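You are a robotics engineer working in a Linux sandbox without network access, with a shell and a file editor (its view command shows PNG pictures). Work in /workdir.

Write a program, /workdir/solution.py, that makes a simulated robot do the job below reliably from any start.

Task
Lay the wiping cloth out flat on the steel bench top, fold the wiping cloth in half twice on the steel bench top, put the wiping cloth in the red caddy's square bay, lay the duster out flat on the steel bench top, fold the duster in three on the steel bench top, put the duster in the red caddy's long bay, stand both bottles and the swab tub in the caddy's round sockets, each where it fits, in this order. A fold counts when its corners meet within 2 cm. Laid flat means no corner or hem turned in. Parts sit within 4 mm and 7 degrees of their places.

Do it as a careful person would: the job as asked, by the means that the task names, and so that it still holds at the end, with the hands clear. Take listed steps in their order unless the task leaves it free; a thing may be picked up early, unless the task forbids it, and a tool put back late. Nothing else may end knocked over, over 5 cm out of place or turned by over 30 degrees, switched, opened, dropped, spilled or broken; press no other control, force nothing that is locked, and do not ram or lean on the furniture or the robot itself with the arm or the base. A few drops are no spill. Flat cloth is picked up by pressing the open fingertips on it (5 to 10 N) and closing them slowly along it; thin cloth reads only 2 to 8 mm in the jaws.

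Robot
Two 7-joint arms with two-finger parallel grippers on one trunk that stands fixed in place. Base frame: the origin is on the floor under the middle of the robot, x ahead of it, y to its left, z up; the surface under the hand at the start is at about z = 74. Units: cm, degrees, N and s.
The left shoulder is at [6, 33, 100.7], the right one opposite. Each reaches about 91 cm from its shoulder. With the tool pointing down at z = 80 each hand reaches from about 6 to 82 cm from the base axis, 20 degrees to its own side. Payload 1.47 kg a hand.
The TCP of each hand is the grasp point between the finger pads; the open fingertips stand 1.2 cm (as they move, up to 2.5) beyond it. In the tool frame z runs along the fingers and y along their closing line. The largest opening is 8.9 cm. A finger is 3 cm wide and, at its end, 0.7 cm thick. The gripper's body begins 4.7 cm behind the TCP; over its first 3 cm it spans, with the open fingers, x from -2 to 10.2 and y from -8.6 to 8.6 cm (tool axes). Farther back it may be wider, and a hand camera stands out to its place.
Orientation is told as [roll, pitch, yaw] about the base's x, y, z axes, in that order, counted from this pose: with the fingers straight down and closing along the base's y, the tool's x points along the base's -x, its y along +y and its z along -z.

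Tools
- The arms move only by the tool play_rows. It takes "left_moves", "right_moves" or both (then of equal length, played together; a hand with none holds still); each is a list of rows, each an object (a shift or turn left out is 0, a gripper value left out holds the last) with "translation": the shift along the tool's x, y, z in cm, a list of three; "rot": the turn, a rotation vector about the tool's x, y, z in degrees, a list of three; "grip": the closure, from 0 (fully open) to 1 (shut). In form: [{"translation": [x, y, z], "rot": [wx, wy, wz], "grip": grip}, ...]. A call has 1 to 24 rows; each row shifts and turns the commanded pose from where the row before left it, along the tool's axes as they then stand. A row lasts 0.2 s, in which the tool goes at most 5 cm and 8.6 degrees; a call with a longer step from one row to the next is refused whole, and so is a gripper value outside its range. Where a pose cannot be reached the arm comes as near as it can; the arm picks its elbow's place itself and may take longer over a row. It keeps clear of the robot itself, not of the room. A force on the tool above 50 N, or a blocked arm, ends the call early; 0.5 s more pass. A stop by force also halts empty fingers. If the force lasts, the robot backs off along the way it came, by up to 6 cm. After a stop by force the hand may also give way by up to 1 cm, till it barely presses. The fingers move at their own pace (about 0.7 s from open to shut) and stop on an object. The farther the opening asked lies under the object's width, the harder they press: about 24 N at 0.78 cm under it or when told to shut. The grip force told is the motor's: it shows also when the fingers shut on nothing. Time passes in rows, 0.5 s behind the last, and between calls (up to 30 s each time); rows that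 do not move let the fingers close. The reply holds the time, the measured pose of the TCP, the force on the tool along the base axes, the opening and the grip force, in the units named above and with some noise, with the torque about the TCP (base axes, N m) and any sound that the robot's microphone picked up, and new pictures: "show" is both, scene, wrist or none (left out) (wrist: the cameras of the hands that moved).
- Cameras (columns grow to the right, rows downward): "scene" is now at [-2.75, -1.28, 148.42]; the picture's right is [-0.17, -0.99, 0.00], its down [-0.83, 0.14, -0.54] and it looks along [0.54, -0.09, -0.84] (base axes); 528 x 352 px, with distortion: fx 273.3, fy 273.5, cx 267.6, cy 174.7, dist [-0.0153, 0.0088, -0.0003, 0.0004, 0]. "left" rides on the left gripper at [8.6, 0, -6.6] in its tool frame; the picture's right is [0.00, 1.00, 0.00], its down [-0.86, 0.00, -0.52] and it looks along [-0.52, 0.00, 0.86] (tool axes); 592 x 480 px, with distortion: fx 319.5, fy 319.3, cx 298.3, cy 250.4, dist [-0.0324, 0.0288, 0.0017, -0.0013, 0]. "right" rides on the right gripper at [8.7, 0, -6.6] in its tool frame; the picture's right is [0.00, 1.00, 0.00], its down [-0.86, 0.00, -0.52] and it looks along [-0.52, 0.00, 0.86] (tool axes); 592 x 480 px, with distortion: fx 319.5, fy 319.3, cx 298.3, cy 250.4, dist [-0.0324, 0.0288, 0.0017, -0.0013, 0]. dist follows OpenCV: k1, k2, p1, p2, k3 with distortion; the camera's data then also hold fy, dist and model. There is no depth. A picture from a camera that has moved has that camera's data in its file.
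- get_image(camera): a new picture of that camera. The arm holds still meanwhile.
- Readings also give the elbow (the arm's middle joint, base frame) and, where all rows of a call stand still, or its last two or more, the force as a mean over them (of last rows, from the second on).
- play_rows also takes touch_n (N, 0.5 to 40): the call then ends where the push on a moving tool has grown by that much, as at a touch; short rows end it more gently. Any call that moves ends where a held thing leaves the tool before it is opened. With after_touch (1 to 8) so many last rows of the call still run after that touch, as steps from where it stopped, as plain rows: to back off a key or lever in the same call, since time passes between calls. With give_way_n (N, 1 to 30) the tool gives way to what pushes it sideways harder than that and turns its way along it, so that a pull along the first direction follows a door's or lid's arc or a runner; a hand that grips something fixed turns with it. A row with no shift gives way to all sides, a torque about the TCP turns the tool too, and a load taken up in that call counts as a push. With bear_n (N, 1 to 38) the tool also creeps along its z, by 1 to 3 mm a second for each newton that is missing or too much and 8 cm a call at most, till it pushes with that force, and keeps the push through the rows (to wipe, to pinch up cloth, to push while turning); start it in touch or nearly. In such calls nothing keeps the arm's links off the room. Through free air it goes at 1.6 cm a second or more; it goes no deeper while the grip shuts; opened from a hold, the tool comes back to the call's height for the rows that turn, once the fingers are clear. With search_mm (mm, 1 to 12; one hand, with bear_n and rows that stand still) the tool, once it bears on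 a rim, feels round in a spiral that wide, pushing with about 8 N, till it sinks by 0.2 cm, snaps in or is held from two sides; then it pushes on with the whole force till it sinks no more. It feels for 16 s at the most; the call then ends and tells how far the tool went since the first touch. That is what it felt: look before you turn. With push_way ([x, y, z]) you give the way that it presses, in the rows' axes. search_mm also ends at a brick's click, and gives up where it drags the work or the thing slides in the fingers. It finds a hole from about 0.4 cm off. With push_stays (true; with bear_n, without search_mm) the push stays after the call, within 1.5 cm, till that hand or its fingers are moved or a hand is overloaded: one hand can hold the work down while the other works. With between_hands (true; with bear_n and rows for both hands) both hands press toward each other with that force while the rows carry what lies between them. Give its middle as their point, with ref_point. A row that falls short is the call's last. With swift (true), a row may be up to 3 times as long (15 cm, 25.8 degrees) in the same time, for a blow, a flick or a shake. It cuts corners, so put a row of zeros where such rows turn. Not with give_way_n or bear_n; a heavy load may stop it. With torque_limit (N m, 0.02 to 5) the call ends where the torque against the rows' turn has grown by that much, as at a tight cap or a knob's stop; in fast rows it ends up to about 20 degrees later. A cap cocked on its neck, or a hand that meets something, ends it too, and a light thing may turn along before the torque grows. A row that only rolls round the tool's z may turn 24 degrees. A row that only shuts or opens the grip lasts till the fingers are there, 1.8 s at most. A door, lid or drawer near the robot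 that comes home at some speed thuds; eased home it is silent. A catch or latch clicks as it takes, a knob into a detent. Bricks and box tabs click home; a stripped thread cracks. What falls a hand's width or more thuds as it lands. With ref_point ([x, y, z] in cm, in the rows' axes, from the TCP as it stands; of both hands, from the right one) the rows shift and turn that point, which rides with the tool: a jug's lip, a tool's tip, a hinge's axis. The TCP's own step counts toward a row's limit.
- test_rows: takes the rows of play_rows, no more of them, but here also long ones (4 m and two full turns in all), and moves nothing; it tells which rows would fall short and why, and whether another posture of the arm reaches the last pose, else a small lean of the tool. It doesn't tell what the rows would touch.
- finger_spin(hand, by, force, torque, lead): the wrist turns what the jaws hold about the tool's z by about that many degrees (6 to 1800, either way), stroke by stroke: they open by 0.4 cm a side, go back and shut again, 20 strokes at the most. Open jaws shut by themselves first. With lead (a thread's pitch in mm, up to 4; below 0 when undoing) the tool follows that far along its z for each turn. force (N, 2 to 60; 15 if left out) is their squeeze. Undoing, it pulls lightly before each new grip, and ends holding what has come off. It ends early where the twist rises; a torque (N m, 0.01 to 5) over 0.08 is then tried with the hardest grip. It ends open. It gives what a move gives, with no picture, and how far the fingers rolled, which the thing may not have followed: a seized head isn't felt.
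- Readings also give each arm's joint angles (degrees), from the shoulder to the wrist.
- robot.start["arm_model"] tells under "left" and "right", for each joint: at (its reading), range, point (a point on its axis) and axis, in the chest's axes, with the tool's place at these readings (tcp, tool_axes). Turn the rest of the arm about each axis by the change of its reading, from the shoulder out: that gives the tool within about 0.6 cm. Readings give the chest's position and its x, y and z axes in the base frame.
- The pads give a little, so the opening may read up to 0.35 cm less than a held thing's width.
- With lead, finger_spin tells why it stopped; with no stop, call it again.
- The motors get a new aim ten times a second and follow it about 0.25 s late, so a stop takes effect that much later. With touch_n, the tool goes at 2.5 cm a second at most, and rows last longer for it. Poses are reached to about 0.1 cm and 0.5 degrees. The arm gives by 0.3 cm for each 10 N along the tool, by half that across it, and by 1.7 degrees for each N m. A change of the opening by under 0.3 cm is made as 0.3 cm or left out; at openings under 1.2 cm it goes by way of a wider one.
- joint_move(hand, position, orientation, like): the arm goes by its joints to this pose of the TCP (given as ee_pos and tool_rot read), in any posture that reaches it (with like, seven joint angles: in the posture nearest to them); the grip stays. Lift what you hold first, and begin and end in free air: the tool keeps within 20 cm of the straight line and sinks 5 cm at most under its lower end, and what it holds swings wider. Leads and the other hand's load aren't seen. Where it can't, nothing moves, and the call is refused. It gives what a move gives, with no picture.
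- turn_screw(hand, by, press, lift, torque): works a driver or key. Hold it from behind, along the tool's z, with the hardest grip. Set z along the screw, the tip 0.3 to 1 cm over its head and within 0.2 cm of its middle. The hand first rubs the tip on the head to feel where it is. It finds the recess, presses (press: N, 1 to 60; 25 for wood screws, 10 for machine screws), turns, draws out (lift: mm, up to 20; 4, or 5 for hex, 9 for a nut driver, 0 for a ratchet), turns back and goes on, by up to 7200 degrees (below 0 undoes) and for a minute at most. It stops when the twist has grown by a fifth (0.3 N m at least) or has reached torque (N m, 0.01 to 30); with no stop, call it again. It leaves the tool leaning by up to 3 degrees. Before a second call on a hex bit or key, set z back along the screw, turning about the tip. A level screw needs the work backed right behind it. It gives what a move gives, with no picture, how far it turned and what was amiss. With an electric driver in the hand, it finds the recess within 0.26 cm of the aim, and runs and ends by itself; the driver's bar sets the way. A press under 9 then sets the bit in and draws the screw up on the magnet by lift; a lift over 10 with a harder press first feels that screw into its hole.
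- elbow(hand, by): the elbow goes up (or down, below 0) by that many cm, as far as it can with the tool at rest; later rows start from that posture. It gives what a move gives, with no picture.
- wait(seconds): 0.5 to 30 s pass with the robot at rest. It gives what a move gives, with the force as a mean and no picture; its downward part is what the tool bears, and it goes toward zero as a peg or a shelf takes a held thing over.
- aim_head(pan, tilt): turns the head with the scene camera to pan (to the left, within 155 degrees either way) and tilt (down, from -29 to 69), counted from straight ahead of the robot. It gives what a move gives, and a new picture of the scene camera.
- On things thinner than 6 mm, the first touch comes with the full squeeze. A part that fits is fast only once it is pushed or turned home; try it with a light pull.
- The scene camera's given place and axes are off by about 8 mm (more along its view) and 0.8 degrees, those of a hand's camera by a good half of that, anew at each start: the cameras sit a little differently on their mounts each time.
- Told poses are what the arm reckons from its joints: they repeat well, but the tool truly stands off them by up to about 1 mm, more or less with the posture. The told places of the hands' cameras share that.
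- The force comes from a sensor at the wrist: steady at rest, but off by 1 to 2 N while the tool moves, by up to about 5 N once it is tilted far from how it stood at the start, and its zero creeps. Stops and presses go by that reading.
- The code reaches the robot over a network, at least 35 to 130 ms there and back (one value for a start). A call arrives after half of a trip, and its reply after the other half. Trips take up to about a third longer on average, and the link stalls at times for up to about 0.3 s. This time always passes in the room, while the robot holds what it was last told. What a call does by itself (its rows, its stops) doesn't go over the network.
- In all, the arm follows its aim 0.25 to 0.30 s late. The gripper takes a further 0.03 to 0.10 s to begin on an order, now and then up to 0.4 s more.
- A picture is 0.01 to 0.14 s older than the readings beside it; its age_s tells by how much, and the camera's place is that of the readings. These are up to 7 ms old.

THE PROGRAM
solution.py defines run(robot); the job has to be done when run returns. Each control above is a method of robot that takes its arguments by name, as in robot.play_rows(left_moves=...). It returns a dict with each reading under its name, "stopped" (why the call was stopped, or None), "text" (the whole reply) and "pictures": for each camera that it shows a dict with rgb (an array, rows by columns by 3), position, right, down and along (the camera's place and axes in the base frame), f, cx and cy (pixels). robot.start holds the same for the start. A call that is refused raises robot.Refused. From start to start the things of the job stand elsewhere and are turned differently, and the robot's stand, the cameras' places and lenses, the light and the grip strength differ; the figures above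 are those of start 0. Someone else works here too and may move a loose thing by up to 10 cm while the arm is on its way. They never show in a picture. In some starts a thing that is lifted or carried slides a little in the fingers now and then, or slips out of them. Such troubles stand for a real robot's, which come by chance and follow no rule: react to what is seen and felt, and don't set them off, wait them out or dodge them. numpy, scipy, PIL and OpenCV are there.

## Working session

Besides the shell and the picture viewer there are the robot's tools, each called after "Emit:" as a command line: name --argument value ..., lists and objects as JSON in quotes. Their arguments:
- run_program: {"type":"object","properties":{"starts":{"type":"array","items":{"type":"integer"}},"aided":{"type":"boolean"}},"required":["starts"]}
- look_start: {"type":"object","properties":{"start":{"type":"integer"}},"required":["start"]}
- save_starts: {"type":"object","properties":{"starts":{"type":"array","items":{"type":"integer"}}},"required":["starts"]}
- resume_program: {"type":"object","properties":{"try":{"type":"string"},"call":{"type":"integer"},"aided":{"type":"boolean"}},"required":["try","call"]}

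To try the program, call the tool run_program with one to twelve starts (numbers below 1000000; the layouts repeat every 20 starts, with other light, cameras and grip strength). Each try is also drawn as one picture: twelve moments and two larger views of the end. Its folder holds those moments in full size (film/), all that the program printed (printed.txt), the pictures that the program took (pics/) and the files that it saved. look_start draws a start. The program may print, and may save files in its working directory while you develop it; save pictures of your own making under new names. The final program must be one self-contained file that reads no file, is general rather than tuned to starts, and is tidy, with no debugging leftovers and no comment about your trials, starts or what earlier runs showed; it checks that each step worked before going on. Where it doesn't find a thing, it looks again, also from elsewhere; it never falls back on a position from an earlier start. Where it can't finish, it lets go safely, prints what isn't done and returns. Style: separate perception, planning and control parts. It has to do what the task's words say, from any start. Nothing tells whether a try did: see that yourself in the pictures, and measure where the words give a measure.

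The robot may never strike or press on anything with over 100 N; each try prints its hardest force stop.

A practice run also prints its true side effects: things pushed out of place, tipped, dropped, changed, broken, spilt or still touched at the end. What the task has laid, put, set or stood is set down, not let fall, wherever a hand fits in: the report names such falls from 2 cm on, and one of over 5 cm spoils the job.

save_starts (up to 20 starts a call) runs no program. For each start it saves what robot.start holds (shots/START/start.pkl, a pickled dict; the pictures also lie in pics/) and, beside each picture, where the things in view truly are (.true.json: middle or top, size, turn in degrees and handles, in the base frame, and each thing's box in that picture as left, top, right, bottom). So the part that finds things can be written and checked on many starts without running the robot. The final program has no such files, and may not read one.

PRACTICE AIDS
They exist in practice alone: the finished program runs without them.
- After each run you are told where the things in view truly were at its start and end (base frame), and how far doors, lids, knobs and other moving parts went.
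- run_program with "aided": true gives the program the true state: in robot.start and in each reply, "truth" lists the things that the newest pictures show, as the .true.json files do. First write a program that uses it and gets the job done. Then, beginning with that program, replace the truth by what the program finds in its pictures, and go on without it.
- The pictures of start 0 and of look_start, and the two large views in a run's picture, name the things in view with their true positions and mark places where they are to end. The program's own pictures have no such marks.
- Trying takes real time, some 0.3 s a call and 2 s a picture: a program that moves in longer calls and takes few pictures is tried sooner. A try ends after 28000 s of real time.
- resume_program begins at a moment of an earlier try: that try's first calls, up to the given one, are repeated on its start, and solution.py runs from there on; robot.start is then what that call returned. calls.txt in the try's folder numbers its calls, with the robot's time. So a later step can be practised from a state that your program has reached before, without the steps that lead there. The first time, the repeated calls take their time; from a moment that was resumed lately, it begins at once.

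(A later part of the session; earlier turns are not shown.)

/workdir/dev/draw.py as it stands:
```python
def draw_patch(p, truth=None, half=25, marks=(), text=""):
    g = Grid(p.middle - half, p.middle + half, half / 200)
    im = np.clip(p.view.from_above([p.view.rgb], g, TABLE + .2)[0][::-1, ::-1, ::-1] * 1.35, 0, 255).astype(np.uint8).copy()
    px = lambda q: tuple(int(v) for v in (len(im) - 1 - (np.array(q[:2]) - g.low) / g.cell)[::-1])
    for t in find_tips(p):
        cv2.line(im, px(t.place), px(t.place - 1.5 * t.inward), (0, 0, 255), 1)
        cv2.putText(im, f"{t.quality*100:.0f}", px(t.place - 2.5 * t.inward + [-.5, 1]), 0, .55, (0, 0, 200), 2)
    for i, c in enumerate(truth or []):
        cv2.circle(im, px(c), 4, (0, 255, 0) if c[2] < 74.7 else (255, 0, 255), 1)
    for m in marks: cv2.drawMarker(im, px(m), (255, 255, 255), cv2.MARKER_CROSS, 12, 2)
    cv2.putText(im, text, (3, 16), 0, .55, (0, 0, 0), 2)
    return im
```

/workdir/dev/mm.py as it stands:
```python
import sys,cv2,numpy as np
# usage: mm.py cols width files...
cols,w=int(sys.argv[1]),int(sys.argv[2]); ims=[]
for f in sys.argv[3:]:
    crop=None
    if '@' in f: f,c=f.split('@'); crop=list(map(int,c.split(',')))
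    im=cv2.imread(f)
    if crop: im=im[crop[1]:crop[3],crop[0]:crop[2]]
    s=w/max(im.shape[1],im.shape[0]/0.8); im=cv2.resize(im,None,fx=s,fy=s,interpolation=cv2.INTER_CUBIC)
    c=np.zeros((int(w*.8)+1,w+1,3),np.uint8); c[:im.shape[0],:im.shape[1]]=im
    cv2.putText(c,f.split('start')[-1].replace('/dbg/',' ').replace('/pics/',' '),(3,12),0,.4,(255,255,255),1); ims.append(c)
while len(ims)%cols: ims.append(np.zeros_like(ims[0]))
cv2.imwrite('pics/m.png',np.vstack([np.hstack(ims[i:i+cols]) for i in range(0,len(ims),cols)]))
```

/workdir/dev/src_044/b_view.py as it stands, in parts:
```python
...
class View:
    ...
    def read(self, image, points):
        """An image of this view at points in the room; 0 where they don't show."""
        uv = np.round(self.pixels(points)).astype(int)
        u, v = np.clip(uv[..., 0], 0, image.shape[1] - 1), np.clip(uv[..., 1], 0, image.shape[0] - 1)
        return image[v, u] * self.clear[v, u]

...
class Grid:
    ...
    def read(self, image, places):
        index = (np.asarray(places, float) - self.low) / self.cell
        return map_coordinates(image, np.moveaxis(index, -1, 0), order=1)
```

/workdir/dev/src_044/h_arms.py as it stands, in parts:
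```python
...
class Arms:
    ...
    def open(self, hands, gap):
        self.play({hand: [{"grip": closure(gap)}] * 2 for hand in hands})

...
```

```bash
cd /workdir && for s in 92 93 94; do echo == $s; grep -n -A3 "lay_in_bay" runs/044_start$s/log.txt | cut -c1-190 | tail -24; done; echo == 90; tail -30 runs/044_start90/log.txt | cut -c1-300; echo == 88; grep -n -B8 -A8 "force" runs/044_start88/log.txt | cut -c1-300 | head -50
```

```text
== 92
135:[653] t=1263 r=1952 > lay_in_bay
136-[659] t=1273 r=1968 pinched (0.6,) [0.19]
137-[664] t=1280 r=1974 SEE yellow area 0.35 open 0.36 top 75.7 sides [26.6  9.5 27.6  9.5] dents [0.3 0.2 0.3 0.2] wav 0.3 skew 1.2 
138-[664] t=1280 r=1974 JUDGE 0.86 len 25.7 25.2 across [6.8 6.3] along [0.8 0.2] z [1.  0.3 1.7 0.7]
--
140:[665] t=1280 r=1974 > lay_in_bay
141-[671] t=1291 r=1990 pinched (0.6,) [0.19]
142-[676] t=1297 r=1996 SEE yellow area 0.35 open 0.36 top 75.8 sides [26.8  9.5 27.3  9.4] dents [0.1 0.4 0.1 0.2] wav 0.3 skew 0.6 
143-[676] t=1297 r=1996 JUDGE 0.65 len 25.7 25.2 across [6.8 6.3] along [0.8 0.2] z [1.  0.3 1.8 0.7]
--
145:[677] t=1297 r=1996 > lay_in_bay
146-[683] t=1307 r=2012 pinched (0.6,) [0.19]
147-[688] t=1313 r=2018 SEE yellow area 0.35 open 0.36 top 75.8 sides [26.6  9.6 27.3  9.4] dents [0.3 0.1 0.3 0.1] wav 0.2 skew 1.3 
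148-[688] t=1313 r=2018 JUDGE 0.91 len 25.7 25.1 across [6.8 6.3] along [0.7 0.1] z [1.  0.3 1.8 0.7]
--
150:[689] t=1313 r=2018 > lay_in_bay
151-[695] t=1324 r=2033 pinched (0.6,) [0.19]
152-[700] t=1330 r=2039 SEE yellow area 0.35 open 0.36 top 75.9 sides [26.6  9.6 27.4  9.5] dents [0.3 0.2 0.4 0.1] wav 0.2 skew 1.3 
153-[700] t=1330 r=2039 JUDGE 0.88 len 25.6 24.9 across [6.8 6.1] along [ 0.7 -0. ] z [1.  0.3 1.8 0.7]
--
155:[701] t=1330 r=2040 > lay_in_bay
156-[707] t=1340 r=2055 pinched (0.6,) [0.19]
157-[712] t=1346 r=2061 SEE yellow area 0.35 open 0.36 top 75.9 sides [26.6  9.6 27.4  9.4] dents [0.2 0.2 0.4 0.2] wav 0.2 skew 1.1 
158-[712] t=1346 r=2061 JUDGE 0.76 len 25.7 24.9 across [6.8 6.2] along [ 0.7 -0.1] z [1.  0.3 1.8 0.7]
== 93
128:[608] t=1206 r=1904 > lay_in_bay
129-[614] t=1216 r=1923 pinched (0.6,) [0.21]
130-[619] t=1222 r=1929 SEE yellow area 0.35 open 0.36 top 75.8 sides [27.4  9.  26.4  9.9] dents [0.4 0.7 0.  0.2] wav 0.3 skew 1.0 
131-[619] t=1222 r=1929 JUDGE 1.02 len 25.6 25.8 across [9.4 7.5] along [-0.4 -0.2] z [0.4 0.3 1.  0.8]
--
133:[620] t=1222 r=1929 > lay_in_bay
134-[626] t=1232 r=1949 pinched (0.6,) [0.21]
135-[631] t=1239 r=1956 SEE yellow area 0.35 open 0.36 top 76.3 sides [27.6  9.1 26.4  9.8] dents [0.3 0.7 0.  0.2] wav 0.4 skew 1.4 
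136-[631] t=1239 r=1956 JUDGE 1.01 len 25.7 25.5 across [9.4 7. ] along [-0.3 -0.7] z [0.4 0.3 1.8 0.8]
--
138:[632] t=1239 r=1956 > lay_in_bay
139-[638] t=1249 r=1973 pinched (0.6,) [0.15]
140-[643] t=1255 r=1980 SEE yellow area 0.35 open 0.36 top 76.2 sides [27.3  9.1 26.6  9.9] dents [0.4 0.5 0.  0.1] wav 0.4 skew 0.8 
141-[643] t=1255 r=1980 JUDGE 1.04 len 25.8 25.6 across [9.4 7.3] along [-0.3 -0.6] z [0.4 0.3 1.6 0.8]
--
143:[644] t=1255 r=1980 > lay_in_bay
144-[650] t=1265 r=1997 pinched (0.6,) [0.15]
145-[655] t=1272 r=2003 SEE yellow area 0.35 open 0.36 top 76.0 sides [27.3  9.1 26.7  9.8] dents [0.3 0.6 0.  0.2] wav 0.3 skew 0.7 
146-[655] t=1272 r=2003 JUDGE 0.99 len 25.7 25.6 across [9.4 7.5] along [-0.4 -0.5] z [0.4 0.3 1.3 0.8]
--
148:[656] t=1272 r=2004 > lay_in_bay
149-[662] t=1282 r=2019 pinched (0.6,) [0.15]
150-[667] t=1288 r=2024 SEE yellow area 0.35 open 0.36 top 75.9 sides [27.1  9.1 26.7  9.8] dents [0.4 0.6 0.  0.2] wav 0.4 skew 0.5 
151-[667] t=1288 r=2024 JUDGE 0.98 len 25.6 25.6 across [9.3 7.6] along [-0.4 -0.4] z [0.4 0.3 1.1 0.8]
== 94
79:[416] t=882 r=1377 > lay_in_bay
80-[422] t=892 r=1396 pinched (0.6,) [0.0]
81-[427] t=898 r=1401 SEE yellow area 0.34 open 0.35 top 75.5 sides [26.8  9.3 27.3  9.3] dents [0.6 0.5 0.4 0.2] wav 0.3 skew 1.0 
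82-[427] t=898 r=1401 JUDGE 0.69 len 24.5 25.2 across [8.  6.3] along [0.1 0.8] z [1.1 1.5 0.3 0.9]
--
84:[428] t=898 r=1402 > lay_in_bay
85-[434] t=909 r=1420 pinched (0.6,) [0.2]
86-[439] t=915 r=1426 SEE yellow area 0.34 open 0.35 top 75.7 sides [27.1  9.3 26.8  9.3] dents [0.7 0.7 0.3 0.2] wav 0.5 skew 0.4 
87-[439] t=915 r=1426 JUDGE 0.60 len 24.5 24.7 across [8. 7.] along [0.1 0.3] z [1.1 1.4 0.3 0.9]
--
89:[440] t=915 r=1426 > lay_in_bay
90-[446] t=926 r=1445 pinched (0.6,) [0.2]
91-[451] t=932 r=1453 SEE yellow area 0.34 open 0.35 top 75.9 sides [27.   9.3 27.1  9.3] dents [0.7 0.6 0.3 0.2] wav 0.4 skew 0.7 
92-[451] t=932 r=1453 JUDGE 0.54 len 24.5 24.8 across [8. 7.] along [0.1 0.4] z [1.1 1.5 0.3 0.9]
--
94:[452] t=932 r=1454 > lay_in_bay
95-[458] t=942 r=1476 pinched (0.6,) [0.2]
96-[463] t=948 r=1483 SEE yellow area 0.34 open 0.36 top 75.9 sides [26.9  9.3 27.   9.2] dents [0.7 0.6 0.2 0.2] wav 0.3 skew 0.8 
97-[463] t=948 r=1483 JUDGE 0.54 len 24.5 24.8 across [8.  6.9] along [0.1 0.4] z [1.1 1.5 0.3 0.9]
--
99:[464] t=948 r=1484 > lay_in_bay
100-[470] t=958 r=1504 pinched (0.6,) [0.2]
101-[475] t=965 r=1510 SEE yellow area 0.34 open 0.36 top 75.9 sides [27.   9.4 26.9  9.3] dents [0.7 0.6 0.2 0.2] wav 0.3 skew 0.8 
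102-[475] t=965 r=1510 JUDGE 0.58 len 24.4 24.8 across [8.  6.8] along [0.1 0.5] z [1.1 1.5 0.3 0.9]
== 90
[300] t=627 r=1085 SEE yellow area 0.92 open 0.94 top 75.5 sides [25.8 24.9 26.9 26.2] dents [0.1 0.4 0.5 1. ] wav 0.4 skew 1.4 short [0.5 1.1 0.4 0.4] z [0.1 0.7 0.1 0.5] unev 2.24 l
[304] t=635 r=1091 > spread 1.4 flip
[307] t=642 r=1100 pinched (8.0,) [0.2, 0.24]
[310] t=647 r=1111 taut 22.4 0.2 0.24
[321] t=672 r=1155 SEE yellow area 0.97 open 0.98 top 75.2 sides [26.8 26.3 26.6 26.5] dents [0.7 0.2 0.4 0.5] wav 0.2 skew 0.0 short [0.4 0.6 0.8 0.8] z [0.8 0.3 1.  0.8] unev 0.72 l
[325] t=680 r=1160 > smooth 1p 0p
[334] t=698 r=1176 SEE yellow area 0.97 open 0.98 top 75.2 sides [26.6 26.2 26.8 26.3] dents [0.2 0.  0.6 0.6] wav 0.2 skew 0.0 short [0.5 0.1 0.7 0.9] z [0.6 0.5 1.  0.8] unev 0.60 l
[337] t=704 r=1180 SEE yellow area 0.96 open 0.98 top 75.2 sides [26.7 26.2 26.7 26.2] dents [0.1 0.1 0.7 0.5] wav 0.1 skew 0.1 short [0.5 0.2 0.8 0.8] z [0.6 0.5 1.  0.8] unev 0.68 r
[337] t=704 r=1180 FLAT yellow (0.98, array([0.5, 0.1, 0.7, 0.9]), array([0.6, 0.5, 1. , 0.8]))
[344] t=719 r=1195 pinched (0.75,) [0.28, 0.28]
[350] t=732 r=1215 > smooth 2h 3h
[353] t=739 r=1228    ! stopped in row 3 (left hand): the held thing left the tool; the commanded pose is now the measured one
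[353] t=739 r=1228    follow: stopped in row 3 (left hand): the held thing left the tool;  goal {'left': (array([52. , 22.2, 79.2]), 275), 'right': (array([48.3, -1. , 79.1]), 247)} | l tip [51.8 22.2 77.4] yaw 275 F [ 0.   0.  -0.3] w 8.6 | r tip [48.2 -1.2 77.3] yaw 247 F [-0.1  0.5 -0.8] w 8.6
[358] t=746 r=1232 SEE yellow area 0.63 open 0.64 top 75.3 sides [26.9 17.3 26.7 16.7] dents [0.2 0.1 0.5 0.6] wav 0.2 skew 0.0 short [8.2 8.3 0.7 1. ] z [0.9 1.1 0.9 0.8] unev 7.43 l
[358] t=746 r=1232 JUDGE 0.95 len 25.8 25.4 across [7.4 8. ] along [ 0.2 -0.3] z [0.9 1.1 0.9 0.8]
[365] t=759 r=1249 pinched (0.75,) [0.16, 0.24]
[371] t=776 r=1273 > smooth 1h 0h
[376] t=787 r=1289    ! left hand out of reach, approached as far as the arm can: row 6 (row 6: joint 6 at its end (1 is at the shoulder); short by 0.5 cm and 0.0 degrees)
[376] t=787 r=1289    follow: a hand fell short goal {'left': (array([ 48.9,  16.6, 109. ]), 249), 'right': (array([ 36., -25.,  98.]), 277)} | l tip [ 48.9  17.6 105.9] yaw 249 F [-0.1  0.2  0. ] w 8.88 | r tip [ 37.4 -21.5  96.9] yaw 277 F [-0.1  0.3 -0.6] w 8.88
[376] t=787 r=1289 RAISE Trouble a hand fell short
[376] t=787 r=1289 > empty_hands
[379] t=792 r=1292    ! left hand out of reach, approached as far as the arm can: row 1 (row 1: joint 5, 6 at its end (1 is at the shoulder); short by 2.6 cm and 6.0 degrees)
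[379] t=792 r=1292    follow: a hand fell short goal {'left': (array([ 48.9,  18.6, 115. ]), 270), 'right': (array([ 36., -25.,  98.]), 180)} | l tip [ 48.8  17.7 106.3] yaw 250 F [-0.1  0.2 -0.3] w 8.88 | r tip [ 37.  -22.7  97.2] yaw 180 F [ 0.   0.  -0.4] w 8.88
[379] t=792 r=1292 RAISE Trouble a hand fell short
[379] t=792 r=1292 > empty_hands
[381] t=794 r=1293    ! left hand out of reach, approached as far as the arm can: row 1 (row 1: joint 5, 6 at its end (1 is at the shoulder); short by 2.8 cm and 6.0 degrees)
[381] t=794 r=1293    follow: a hand fell short goal {'left': (array([ 48.9,  18.6, 115. ]), 270), 'right': (array([ 36., -25.,  98.]), 180)} | l tip [ 48.9  17.7 106.4] yaw 250 F [ 0.1  0.  -0.3] w 8.88 | r tip [ 36.6 -23.5  97.6] yaw 180 F [ 0.4  0.2 -0.3] w 8.88
[381] t=794 r=1293 RAISE Trouble a hand fell short
[381] t=794 r=1293 > empty_hands
[383] t=797 r=1296 END
== 88
10-[75] t=135 r=178 > smooth 3p 2p
11-[83] t=151 r=195 SEE blue area 0.97 open 0.99 top 74.8 sides [29.  29.1 30.  29. ] dents [0.1 0.3 0.5 0.4] wav 0.1 skew 1.4 short [0.4 0.3 0.3 0.7] z [0.1 0.1 0.1 0.1] unev 0.58 l
12-[86] t=156 r=199 SEE blue area 0.98 open 0.99 top 74.8 sides [29.2 29.  30.1 29.2] dents [0.2 0.2 0.4 0.4] wav 0.2 skew 1.3 short [0.2 0.4 0.2 0.8] z [0.1 0.1 0.1 0.1] unev 0.52 r
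13-[86] t=156 r=199 FLAT blue (0.99, array([0.4, 0.3, 0.3, 0.7]), array([0.1, 0.1, 0.1, 0.1]))
14-[94] t=178 r=232 pinched (8.0,) [0.24, 0.24]
15-[105] t=200 r=271 SEE blue area 0.51 open 0.51 top 75.5 sides [29.8 15.2 29.5 15.3] dents [0.3 0.2 0.  0.1] wav 0.2 skew 0.2 
16-[105] t=200 r=271 JUDGE 0.59 pairs [ 1.2  0.6 29.5 29.5 30.1 28.9] z [0.3 0.1 0.3 0.4]
17-[112] t=213 r=301 pinched (12.0,) [0.4]
18:[116] t=219 r=338    ! stopped in row 1 (right hand): the force on the tool passed its limit at 50 N (the readings are from after the stop); the commanded pose is now the measured one
19:[118] t=221 r=353    ! stopped in row 2 (right hand): the force on the tool passed its limit at 50 N (the readings are from after the stop); the commanded pose is now the measured one
20:[118] t=221 r=353    follow: stopped in row 2 (right hand): the force on the tool passed  goal {'left': (array([43. , 10.3, 89. ]), 289), 'right': (array([46.4,  0.3, 89.7]), 109)} | l tip [43.1 10.  81.5] yaw 289 F [-0.1 -0.4  1.2] w 4.44 | r tip [46.1  0.2 82.1] yaw 109 F [-0.6 -0.1  0. ] w 0.4
21-[118] t=221 r=353 > put_down
22:[121] t=226 r=372 RAISE Setback the wiping cloth had to be put down: stopped in row 2 (right hand): the force on the tool passed its limit at 50 N (the readings are from after the stop); the commanded pose is now the measured one
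23-[127] t=233 r=378 SEE blue area 0.29 open 0.3 top 76.6 sides [19.9 15.7 14.6 15.3] dents [1.6 1.  0.  0. ] wav 1.1 skew 1.1 
24-[129] t=236 r=381 > spread 1.4 
25-[134] t=246 r=409 pinched (8.0,) [0.24, 0.24]
26-[137] t=251 r=422 taut 11.2 0.24 0.24
27-[146] t=274 r=475 SEE blue area 0.49 open 0.51 top 75.3 sides [29.4 14.7 29.9 14.7] dents [0.  0.4 0.4 0. ] wav 0.3 skew 0.6 
28-[149] t=282 r=480 > spread 1.4 
29-[152] t=290 r=498 pinched (8.0,) [0.24, 0.24]
30-[154] t=296 r=516 taut 25.5 0.24 0.24
```

```bash
cd /workdir && ls runs/044_start90 runs/044_start90/pics | head -30; sed -n 360,385p runs/044_start90/calls.txt | cut -c1-250; sed -n 108,122p runs/044_start88/calls.txt | cut -c1-250; cat runs/044_start88/printed.txt | head; cat dev/pick.py dev/off.py
```

```text
runs/044_start90:
calls.txt
dbg
film
film.png
log.txt
pics
printed.txt
solution.py

runs/044_start90/pics:
000_left.json
000_left.png
000_right.json
000_right.png
000_scene.json
000_scene.png
002_scene.json
002_scene.png
005_right.json
005_right.png
009_right.json
009_right.png
011_right.json
011_right.png
013_right.json
013_right.png
017_right.json
017_right.png
024_left.json
360 751.1 s play_rows
361 751.2 s get_image
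362 752.7 s play_rows
363 754.5 s play_rows
364 757.7 s play_rows
365 758.8 s play_rows
366 763.8 s play_rows
367 765.0 s play_rows
368 766.4 s play_rows
369 770.2 s play_rows
370 772.0 s play_rows
371 776.1 s play_rows
372 777.5 s play_rows
373 781.3 s play_rows
374 782.5 s play_rows
375 784.5 s play_rows
376 787.2 s play_rows
377 788.8 s play_rows
378 791.4 s joint_move
379 792.2 s play_rows
380 793.0 s play_rows
381 794.0 s play_rows
382 794.8 s play_rows
383 797.2 s play_rows
108 205.5 s get_image
109 206.8 s play_rows
110 210.1 s play_rows
111 211.4 s play_rows
112 212.7 s play_rows
113 214.0 s play_rows
114 216.3 s play_rows
115 217.8 s play_rows
116 218.6 s play_rows
117 220.0 s play_rows
118 221.1 s play_rows
119 222.9 s play_rows
120 224.4 s play_rows
121 225.9 s play_rows
122 226.0 s get_image
import sys; exec(open('/workdir/dev/off.py').read())
# pick.py run cols size half s:n ...
run,cols,size,half=sys.argv[1],int(sys.argv[2]),int(sys.argv[3]),float(sys.argv[4]); ims=[]
for a in sys.argv[5:]:
  s,ns=a.split(':')
  for n in ns.split(','):
    d=pickle.load(open(f'/workdir/runs/{run}_start{s}/dbg/{int(n):04d}.pkl','rb')); v=View(d['pic'],d.get('cam','left'),d['mount']); t=d['truth']
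    p=find_patch(v,d['colour'],Bench(**d['bench'])); m=p.box()[0]; g=Grid(m-half,m+half,2*half/size)
    im=v.from_above([v.rgb],g,74.5)[0][::-1,::-1,::-1][:size,:size]; ch=0 if d['colour']=='blue' else 2
    med=np.median(v.from_above([v.rgb],p.grid,74.5)[0][...,2-ch][p.inside>1]); im=np.clip((im[...,ch:ch+1]/med-1)*300+im/med*170,0,255).astype(np.uint8).copy()
    for i,c in enumerate(t.get('own_corners',[])):
        px=tuple(int(x) for x in (size-1-(np.array(c[:2])-g.low)/g.cell)[::-1]); cv2.circle(im,px,3,(0,0,255),1); cv2.putText(im,str(i),(px[0]+3,px[1]-3),0,.35,(0,0,255),1)
    cv2.putText(im,f'{s}:{n}',(2,14),0,.5,(0,255,0),1); ims.append(im)
mont(ims,'/workdir/pics/m.png',cols,size,size)
import sys,pickle,numpy as np,cv2,time,json,glob
sys.path.insert(0,'/workdir/dev'); from mont import mont
exec(''.join(open(f).read() for f in sorted(glob.glob('/workdir/src/*.py'))))
exec(open('/workdir/dev/draw.py').read())
np.set_printoptions(precision=1,suppress=True,linewidth=200)
def load(f):
    d=pickle.load(open(f,'rb')); v=View(d['pic'],d.get('cam','left'),d['mount']); return find_patch(v,d['colour'],Bench(**d['bench'])),d['truth']
```

```bash
cd /workdir && ls runs/044_start88/pics | grep png | sed -n 10,40p | tr '\n' ' '; ls runs/044_start88/film; python3 - <<'E'
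import json
for f in ['runs/044_start90/pics/361_left.json','runs/044_start90/pics/358_left.json']:
    try: print(open(f).read()[:900])
    except Exception as e: print(e)
E
python3 dev/pick.py 044 4 330 18 92:664 93:619 94:427 90:358; for s in 88 89 91 95 96 97; do echo $s; grep -A2 "lay_in_bay" runs/044_start$s/log.txt | cut -c1-150|tail -3; done
```

```text
024_left.png 027_left.png 030_right.png 033_right.png 036_right.png 038_right.png 040_right.png 041_scene.png 043_left.png 047_left.png 056_left.png 057_scene.png 059_left.png 063_left.png 088_left.png 093_left.png 103_left.png 106_right.png 111_left.png 129_left.png 132_left.png 148_scene.png 153_left.png 155_left.png 175_left.png 178_left.png 197_left.png 202_left.png 221_left.png 225_left.png 245_left.png 00_0s.png
01_48s.png
02_95s.png
03_143s.png
04_226s.png
05_353s.png
06_549s.png
07_703s.png
08_846s.png
09_990s.png
10_1180s.png
11_1293s.png
[Errno 2] No such file or directory: 'runs/044_start90/pics/361_left.json'
[Errno 2] No such file or directory: 'runs/044_start90/pics/358_left.json'
88
[537] t=1156 r=1939 > lay_in_bay
[543] t=1167 r=1960 pinched (0.6,) [0.24]
[555] t=1201 r=2019 SEE yellow area 0.37 open 0.39 top 76.6 sides [26.2  9.  27.2 11.3] dents [0.6 0.2 0.  0.5] wav 0.3 skew 0.7 
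89
[571] t=1232 r=2197 > lay_in_bay
[577] t=1242 r=2218 pinched (0.6,) [0.28]
[589] t=1274 r=2297 SEE yellow area 0.34 open 0.35 top 76.3 sides [27.2  9.4 27.4  8.9] dents [0.1 0.5 0.3 0.2] wav 0.2 skew 0.1 
91
[523] t=1073 r=1508 > lay_in_bay
[529] t=1083 r=1523 pinched (0.6,) [0.27]
[542] t=1118 r=1582 SEE yellow area 0.35 open 0.35 top 76.7 sides [27.4  9.4 27.1  9.5] dents [0.5 0.5 0.  0.2] wav 0.2 skew 0.7 
95
[349] t=722 r=1103 > lay_in_bay
[355] t=733 r=1121 pinched (0.6,) [0.32]
[367] t=765 r=1190 SEE yellow area 0.34 open 0.36 top 76.3 sides [27.5  9.3 26.7  9.3] dents [0.4 0.4 0.  0. ] wav 0.3 skew 0.0 
96
[389] t=808 r=1273 > lay_in_bay
[395] t=818 r=1287 pinched (0.6,) [0.28]
[407] t=850 r=1342 SEE yellow area 0.35 open 0.37 top 77.1 sides [27.8  9.3 26.8  9.3] dents [0.3 0.6 0.2 0.3] wav 0.2 skew 0.4 
97
[705] t=1422 r=1911 > lay_in_bay
[711] t=1433 r=1928 pinched (0.6,) [0.32]
[723] t=1465 r=1989 SEE yellow area 0.34 open 0.35 top 76.9 sides [26.9  8.6 27.   9.6] dents [0.2 0.  0.  0.3] wav 0.3 skew 0.1 
```

View /workdir/pics/m.png

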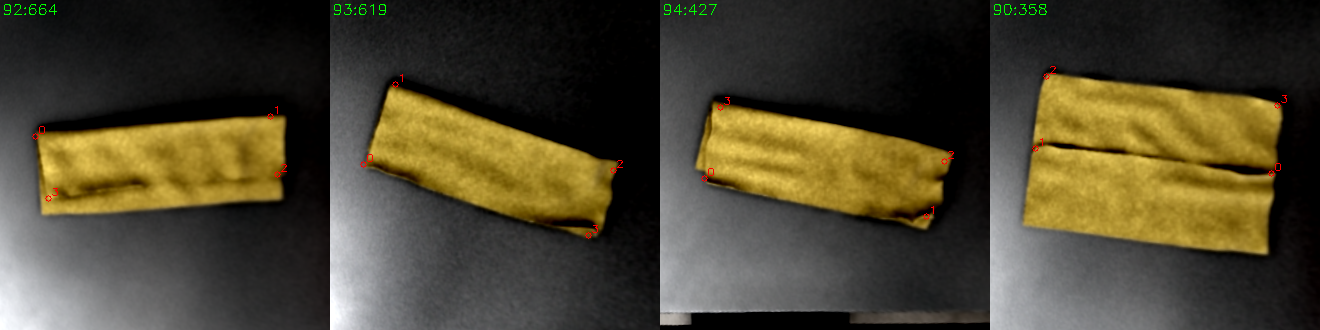

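```bash
cd /workdir && for s in 88 89 90 91 92 93 94 95 96 97 98 102; do echo == $s; awk '/FLAT yellow/{f=1} /> spread|shake_loose/{f=0} f' runs/044_start$s/log.txt | grep -E "FLAT|pinched|JUDGE|SEE|lay_in|!" | sed -E 's/r=[0-9]+ //; s/SEE yellow area [0-9.]+ open [0-9.]+ //; s/ wav.*//; s/array//g' | cut -c1-120 | awk '/lay_in_bay/{n++} n<2'; done | head -150
```

```text
== 88
[493] t=1071 FLAT yellow (0.99, ([0.8, 0.1, 0.4, 0.1]), ([0.1, 0.1, 0.5, 0.1]))
[500] t=1086 pinched (0.75,) [0.29, 0.2]
[509] t=1105    ! stopped in row 3 (right hand): the held thing left the tool; the commanded pose is now the measured on
[514] t=1112 top 75.7 sides [27.3 18.7 25.7 18. ] dents [0.5 0.5 0.2 0. ]
[514] t=1112 JUDGE 0.93 len 25.6 25.6 across [11.3 10.2] along [0.2 0.2] z [0.1 0.1 0.6 1.7]
[521] t=1125 pinched (0.75,) [0.84, 0.24]
[536] t=1156 top 75.7 sides [25.4  9.  27.8  9.9] dents [0.5 0.  0.7 0.5]
[536] t=1156 JUDGE 1.18 len 23.4 24.9 across [7.1 7.1] along [0.4 1.9] z [1.3 1.2 0.3 0.9]
[537] t=1156 > lay_in_bay
[543] t=1167 pinched (0.6,) [0.24]
[555] t=1201 top 76.6 sides [26.2  9.  27.2 11.3] dents [0.6 0.2 0.  0.5]
[555] t=1201 JUDGE 2.75 len 25.3 25.3 across [8.1 6.8] along [0.9 0.9] z [1.4 1.4 1.2 1.7]
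== 89
[528] t=1150 FLAT yellow (0.97, ([0.4, 0.8, 0.4, 0.2]), ([1.6, 1.6, 0.3, 0.1]))
[535] t=1164 pinched (0.75,) [0.17, 0.2]
[549] t=1190 top 75.6 sides [28.  14.9 26.  15.8] dents [0.5 1.3 0.  0.4]
[549] t=1190 JUDGE 2.42 len 24.1 25.6 across [7.3 8.8] along [0.1 1.7] z [0.3 0.2 0.4 0.1]
[556] t=1204 pinched (0.75,) [0.2, 0.95]
[570] t=1232 top 75.6 sides [26.6  9.2 27.4  9.1] dents [0.2 0.  0.5 0.2]
[570] t=1232 JUDGE 0.62 len 24.5 25.4 across [6.8 5.1] along [1.3 2.2] z [0.3 0.3 1.  1.5]
[571] t=1232 > lay_in_bay
[577] t=1242 pinched (0.6,) [0.28]
[589] t=1274 top 76.3 sides [27.2  9.4 27.4  8.9] dents [0.1 0.5 0.3 0.2]
[589] t=1274 JUDGE 0.57 len 24.3 26.1 across [6.5 5.9] along [1.  2.8] z [0.8 0.6 1.1 2.3]
== 90
[337] t=704 FLAT yellow (0.98, ([0.5, 0.1, 0.7, 0.9]), ([0.6, 0.5, 1. , 0.8]))
[344] t=719 pinched (0.75,) [0.28, 0.28]
[353] t=739    ! stopped in row 3 (left hand): the held thing left the tool; the commanded pose is now the measured one
[358] t=746 top 75.3 sides [26.9 17.3 26.7 16.7] dents [0.2 0.1 0.5 0.6]
[358] t=746 JUDGE 0.95 len 25.8 25.4 across [7.4 8. ] along [ 0.2 -0.3] z [0.9 1.1 0.9 0.8]
[365] t=759 pinched (0.75,) [0.16, 0.24]
[376] t=787    ! left hand out of reach, approached as far as the arm can: row 6 (row 6: joint 6 at its end (1 is at the
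[379] t=792    ! left hand out of reach, approached as far as the arm can: row 1 (row 1: joint 5, 6 at its end (1 is at 
[381] t=794    ! left hand out of reach, approached as far as the arm can: row 1 (row 1: joint 5, 6 at its end (1 is at 
== 91
[480] t=991 FLAT yellow (0.98, ([0.6, 0.3, 0.5, 0.1]), ([0.3, 0.1, 0.9, 0.1]))
[487] t=1005 pinched (0.75,) [0.21, 0.21]
[501] t=1031 top 75.3 sides [27.7 18.2 26.2 16.8] dents [0.1 0.6 0.  0. ]
[501] t=1031 JUDGE 0.91 len 26.1 25.8 across [ 8.9 10.8] along [1.  0.7] z [0.3 0.1 0.2 1.3]
[508] t=1046 pinched (0.75,) [0.8, 0.17]
[522] t=1073 top 76.1 sides [26.5  9.4 27.7  8.4] dents [0.1 0.  0.6 0.2]
[522] t=1073 JUDGE 0.94 len 24.8 25.2 across [5.5 6.4] along [1.4 1.8] z [2.1 1.5 0.2 1. ]
[523] t=1073 > lay_in_bay
[529] t=1083 pinched (0.6,) [0.27]
[542] t=1118 top 76.7 sides [27.4  9.4 27.1  9.5] dents [0.5 0.5 0.  0.2]
[542] t=1118 JUDGE 0.66 len 25.0 25.4 across [6.2 6. ] along [1.2 1.6] z [2.7 2.5 0.9 1.7]
== 92
[303] t=599 FLAT yellow (0.99, ([0.3, 0.5, 0.3, 0.5]), ([0.3, 0.6, 0.4, 0.4]))
[310] t=612 pinched (0.75,) [0.23, 0.23]
[324] t=639 top 75.6 sides [27.9 16.7 26.  16.7] dents [1.  0.4 0.  0. ]
[324] t=639 JUDGE 1.17 len 25.6 25.7 across [8.8 8. ] along [-1.4 -1.3] z [0.6 0.4 0.8 1.2]
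[332] t=653 pinched (0.75,) [0.11, 0.87]
[340] t=665 top 75.7 sides [27.7 16.4 26.1 16.7] dents [1.1 0.2 0.3 1. ]
[348] t=679 pinched (0.9,) [0.27, 0.87]
[363] t=707 top 76.0 sides [26.9  9.5 28.6  9.2] dents [0.2 0.1 0.6 0.7]
[363] t=707 JUDGE 2.03 len 24.9 26.1 across [6.3 7.1] along [-1.8 -0.6] z [0.9 1.  0.7 0.8]
[364] t=707 > lay_in_bay
[371] t=718 pinched (0.6,) [0.19]
[378] t=730 top 76.0 sides [26.9  9.6 28.1  9.2] dents [0.2 0.3 0.2 0.6]
[378] t=730 JUDGE 1.42 len 24.9 26.1 across [6.4 7.1] along [-1.8 -0.6] z [1.  1.1 0.8 0.8]
== 93
[328] t=671 FLAT yellow (0.99, ([0.2, 0.6, 0.4, 0.8]), ([0.4, 0.7, 0.1, 1.2]))
[335] t=686 pinched (0.75,) [0.21, 0.21]
[344] t=704    ! stopped in row 3 (left hand): the held thing left the tool; the commanded pose is now the measured one
[349] t=712 top 75.2 sides [26.7 18.2 26.5 18.3] dents [0.1 0.3 0.1 0.2]
[349] t=712 JUDGE 0.73 len 26.0 25.7 across [10.3 10.2] along [-0.5 -0.9] z [0.3 0.4 1.2 0.5]
[356] t=726 pinched (0.75,) [0.24, 0.24]
[371] t=762 top 78.2 sides [28.6  8.2 27.2 10.2] dents [0.8 0.2 0.3 0. ]
[371] t=762 JUDGE 1.99 len 23.9 25.8 across [4.1 0.2] along [-4.  -2.1] z [1.7 0.5 0.5 0.8]
[372] t=762 > lay_in_bay
[378] t=772 pinched (0.6,) [0.0]
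[383] t=778 top 78.2 sides [28.5  8.5 26.4 10.2] dents [0.8 0.3 0.  0. ]
[383] t=778 JUDGE 1.89 len 24.2 26.1 across [4.1 0.6] along [-4.  -1.9] z [1.9 0.3 0.2 0.7]
== 94
[372] t=795 FLAT yellow (0.98, ([0.6, 0.6, 0.9, 0.5]), ([0.1, 0.8, 2. , 0.3]))
[379] t=810 pinched (0.75,) [0.2, 0.2]
[388] t=830    ! stopped in row 3 (right hand): the held thing left the tool; the commanded pose is now the measured one
[393] t=837 top 75.1 sides [27.  18.5 26.2 18. ] dents [0.2 0.5 0.1 0.3]
[393] t=837 JUDGE 0.70 len 25.6 25.7 across [10.7  9.9] along [0.2 0.2] z [0.1 0.8 0.3 1.1]
[400] t=851 pinched (0.75,) [0.28, 0.28]
[415] t=882 top 75.5 sides [27.   9.1 27.5  9.3] dents [0.6 0.5 0.7 0.2]
[415] t=882 JUDGE 0.69 len 24.3 25.3 across [8.  6.8] along [-0.   0.9] z [1.1 1.4 0.3 1. ]
[416] t=882 > lay_in_bay
[422] t=892 pinched (0.6,) [0.0]
[427] t=898 top 75.5 sides [26.8  9.3 27.3  9.3] dents [0.6 0.5 0.4 0.2]
[427] t=898 JUDGE 0.69 len 24.5 25.2 across [8.  6.3] along [0.1 0.8] z [1.1 1.5 0.3 0.9]
== 95
[292] t=604 FLAT yellow (0.98, ([0.4, 0.6, 0.2, 0.8]), ([0.1, 0.3, 0.4, 1.3]))
[299] t=618 pinched (0.75,) [0.21, 0.24]
[313] t=644 top 75.5 sides [26.8 17.  26.1 17.3] dents [0.6 0.  0.2 0.2]
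[313] t=644 JUDGE 0.92 len 24.4 25.5 across [8.  9.3] along [0.5 1.6] z [1.5 1.3 0.3 1.3]
[323] t=663 top 75.5 sides [26.9 17.2 25.5 17.5] dents [0.6 0.1 0.1 0.2]
[331] t=682 pinched (0.9,) [0.28, 0.24]
[348] t=722 top 76.0 sides [26.6  9.2 27.8  9.3] dents [0.1 0.  0.6 0.1]
[348] t=722 JUDGE 1.14 len 25.2 25.0 across [6.8 5.2] along [1.2 1. ] z [1.  1.  2.  0.9]
[349] t=722 > lay_in_bay
[355] t=733 pinched (0.6,) [0.32]
[367] t=765 top 76.3 sides [27.5  9.3 26.7  9.3] dents [0.4 0.4 0.  0. ]
[367] t=765 JUDGE 0.74 len 25.1 24.8 across [6.7 6. ] along [1.1 0.8] z [1.2 1.5 2.  1.3]
== 96
[345] t=720 FLAT yellow (0.99, ([0.3, 0.5, 0.2, 0.1]), ([0.6, 0.1, 0.5, 0.2]))
[352] t=734 pinched (0.75,) [0.87, 0.19]
[361] t=754    ! stopped in row 3 (left hand): the held thing left the tool; the commanded pose is now the measured one
[366] t=760 top 75.4 sides [27.3 18.8 26.5 16.9] dents [0.1 0.8 0.  0.2]
[366] t=760 JUDGE 1.44 len 24.9 26.4 across [ 8.1 10.7] along [-2.2 -0.7] z [1.2 0.4 0.2 0.6]
[373] t=775 pinched (0.75,) [0.19, 0.25]
[388] t=808 top 76.2 sides [27.4  9.8 27.4  7.4] dents [0.1 0.2 0.6 0.1]
[388] t=808 JUDGE 1.29 len 24.8 26.2 across [7.6 5. ] along [-2.2 -0.8] z [0.7 0.4 2.2 0.3]
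[389] t=808 > lay_in_bay
[395] t=818 pinched (0.6,) [0.28]
[407] t=850 top 77.1 sides [27.8  9.3 26.8  9.3] dents [0.3 0.6 0.2 0.3]
[407] t=850 JUDGE 1.12 len 25.3 26.3 across [6.2 5.3] along [-1.3 -0.4] z [1.3 1.4 3.1 1.2]
== 97
[647] t=1318 FLAT yellow (0.99, ([0. , 0.4, 0.5, 1. ]), ([0.2, 0.1, 0.3, 1.3]))
[654] t=1333 pinched (0.75,) [0.11, 0.22]
[661] t=1342 top 76.0 sides [26.5 25.3 27.  25.8] dents [0.1 0.8 0.  0.3]
[668] t=1355 pinched (0.9,) [0.22, 0.25]
[682] t=1381 top 75.7 sides [26.9 17.4 26.6 16.5] dents [0.4 0.4 0.  0.2]
[682] t=1381 JUDGE 1.17 len 26.2 25.5 across [8.3 8.2] along [-0.3 -0.9] z [0.1 0.4 0.3 0.7]
[689] t=1393 pinched (0.75,) [0.25, 0.25]
[704] t=1422 top 76.3 sides [26.8  9.1 27.1  9.2] dents [0.1 0.1 0.3 0.2]
[704] t=1422 JUDGE 0.26 len 25.2 24.9 across [5.2 4.5] along [-1.6 -1.8] z [2.3 1.8 0.2 1. ]
[705] t=1422 > lay_in_bay
[711] t=1433 pinched (0.6,) [0.32]
[723] t=1465 top 76.9 sides [26.9  8.6 27.   9.6] dents [0.2 0.  0.  0.3]
[723] t=1465 JUDGE 0.72 len 24.3 25.2 across [4.9 4.3] along [-1.  -0.1] z [2.9 2.6 0.7 1.7]
[749] t=1508    ! stopped in row 8 (right hand): the held thing left the tool; the commanded pose is now the measured on
== 98
== 102
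```

```bash
cd /workdir && python3 dev/mm.py 3 450 runs/044_start90/film/09* runs/044_start90/film/11* runs/044_start88/film/04*; ls runs/044_start90/film
```

```text
00_0s.png
01_34s.png
02_60s.png
03_95s.png
04_141s.png
05_198s.png
06_312s.png
07_394s.png
08_516s.png
09_605s.png
10_708s.png
11_797s.png
```

View /workdir/pics/m.png

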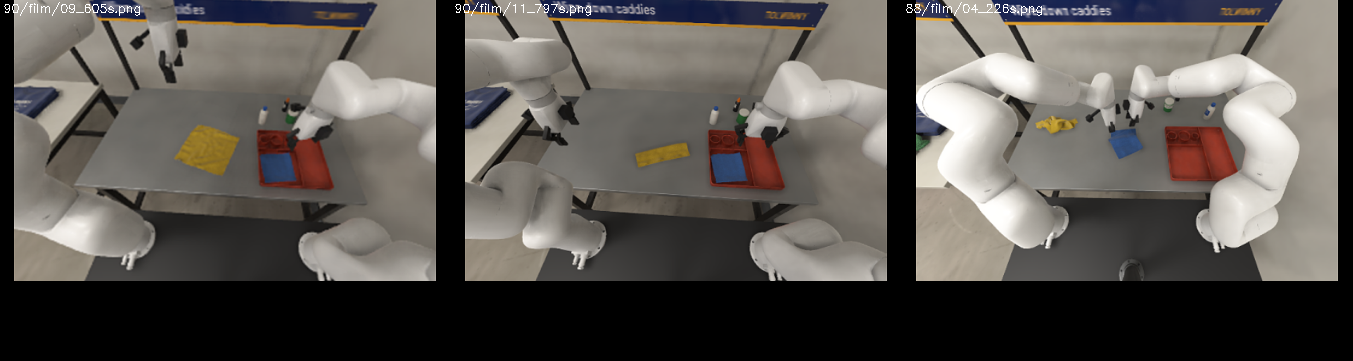

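```bash
cd /workdir && python3 dev/pick.py 044 4 380 16 97:682,704 91:501,522 95:313,348 96:366,388 89:549,570 88:514,536 93:349,371 92:324,363
```

```text
(no output)
```

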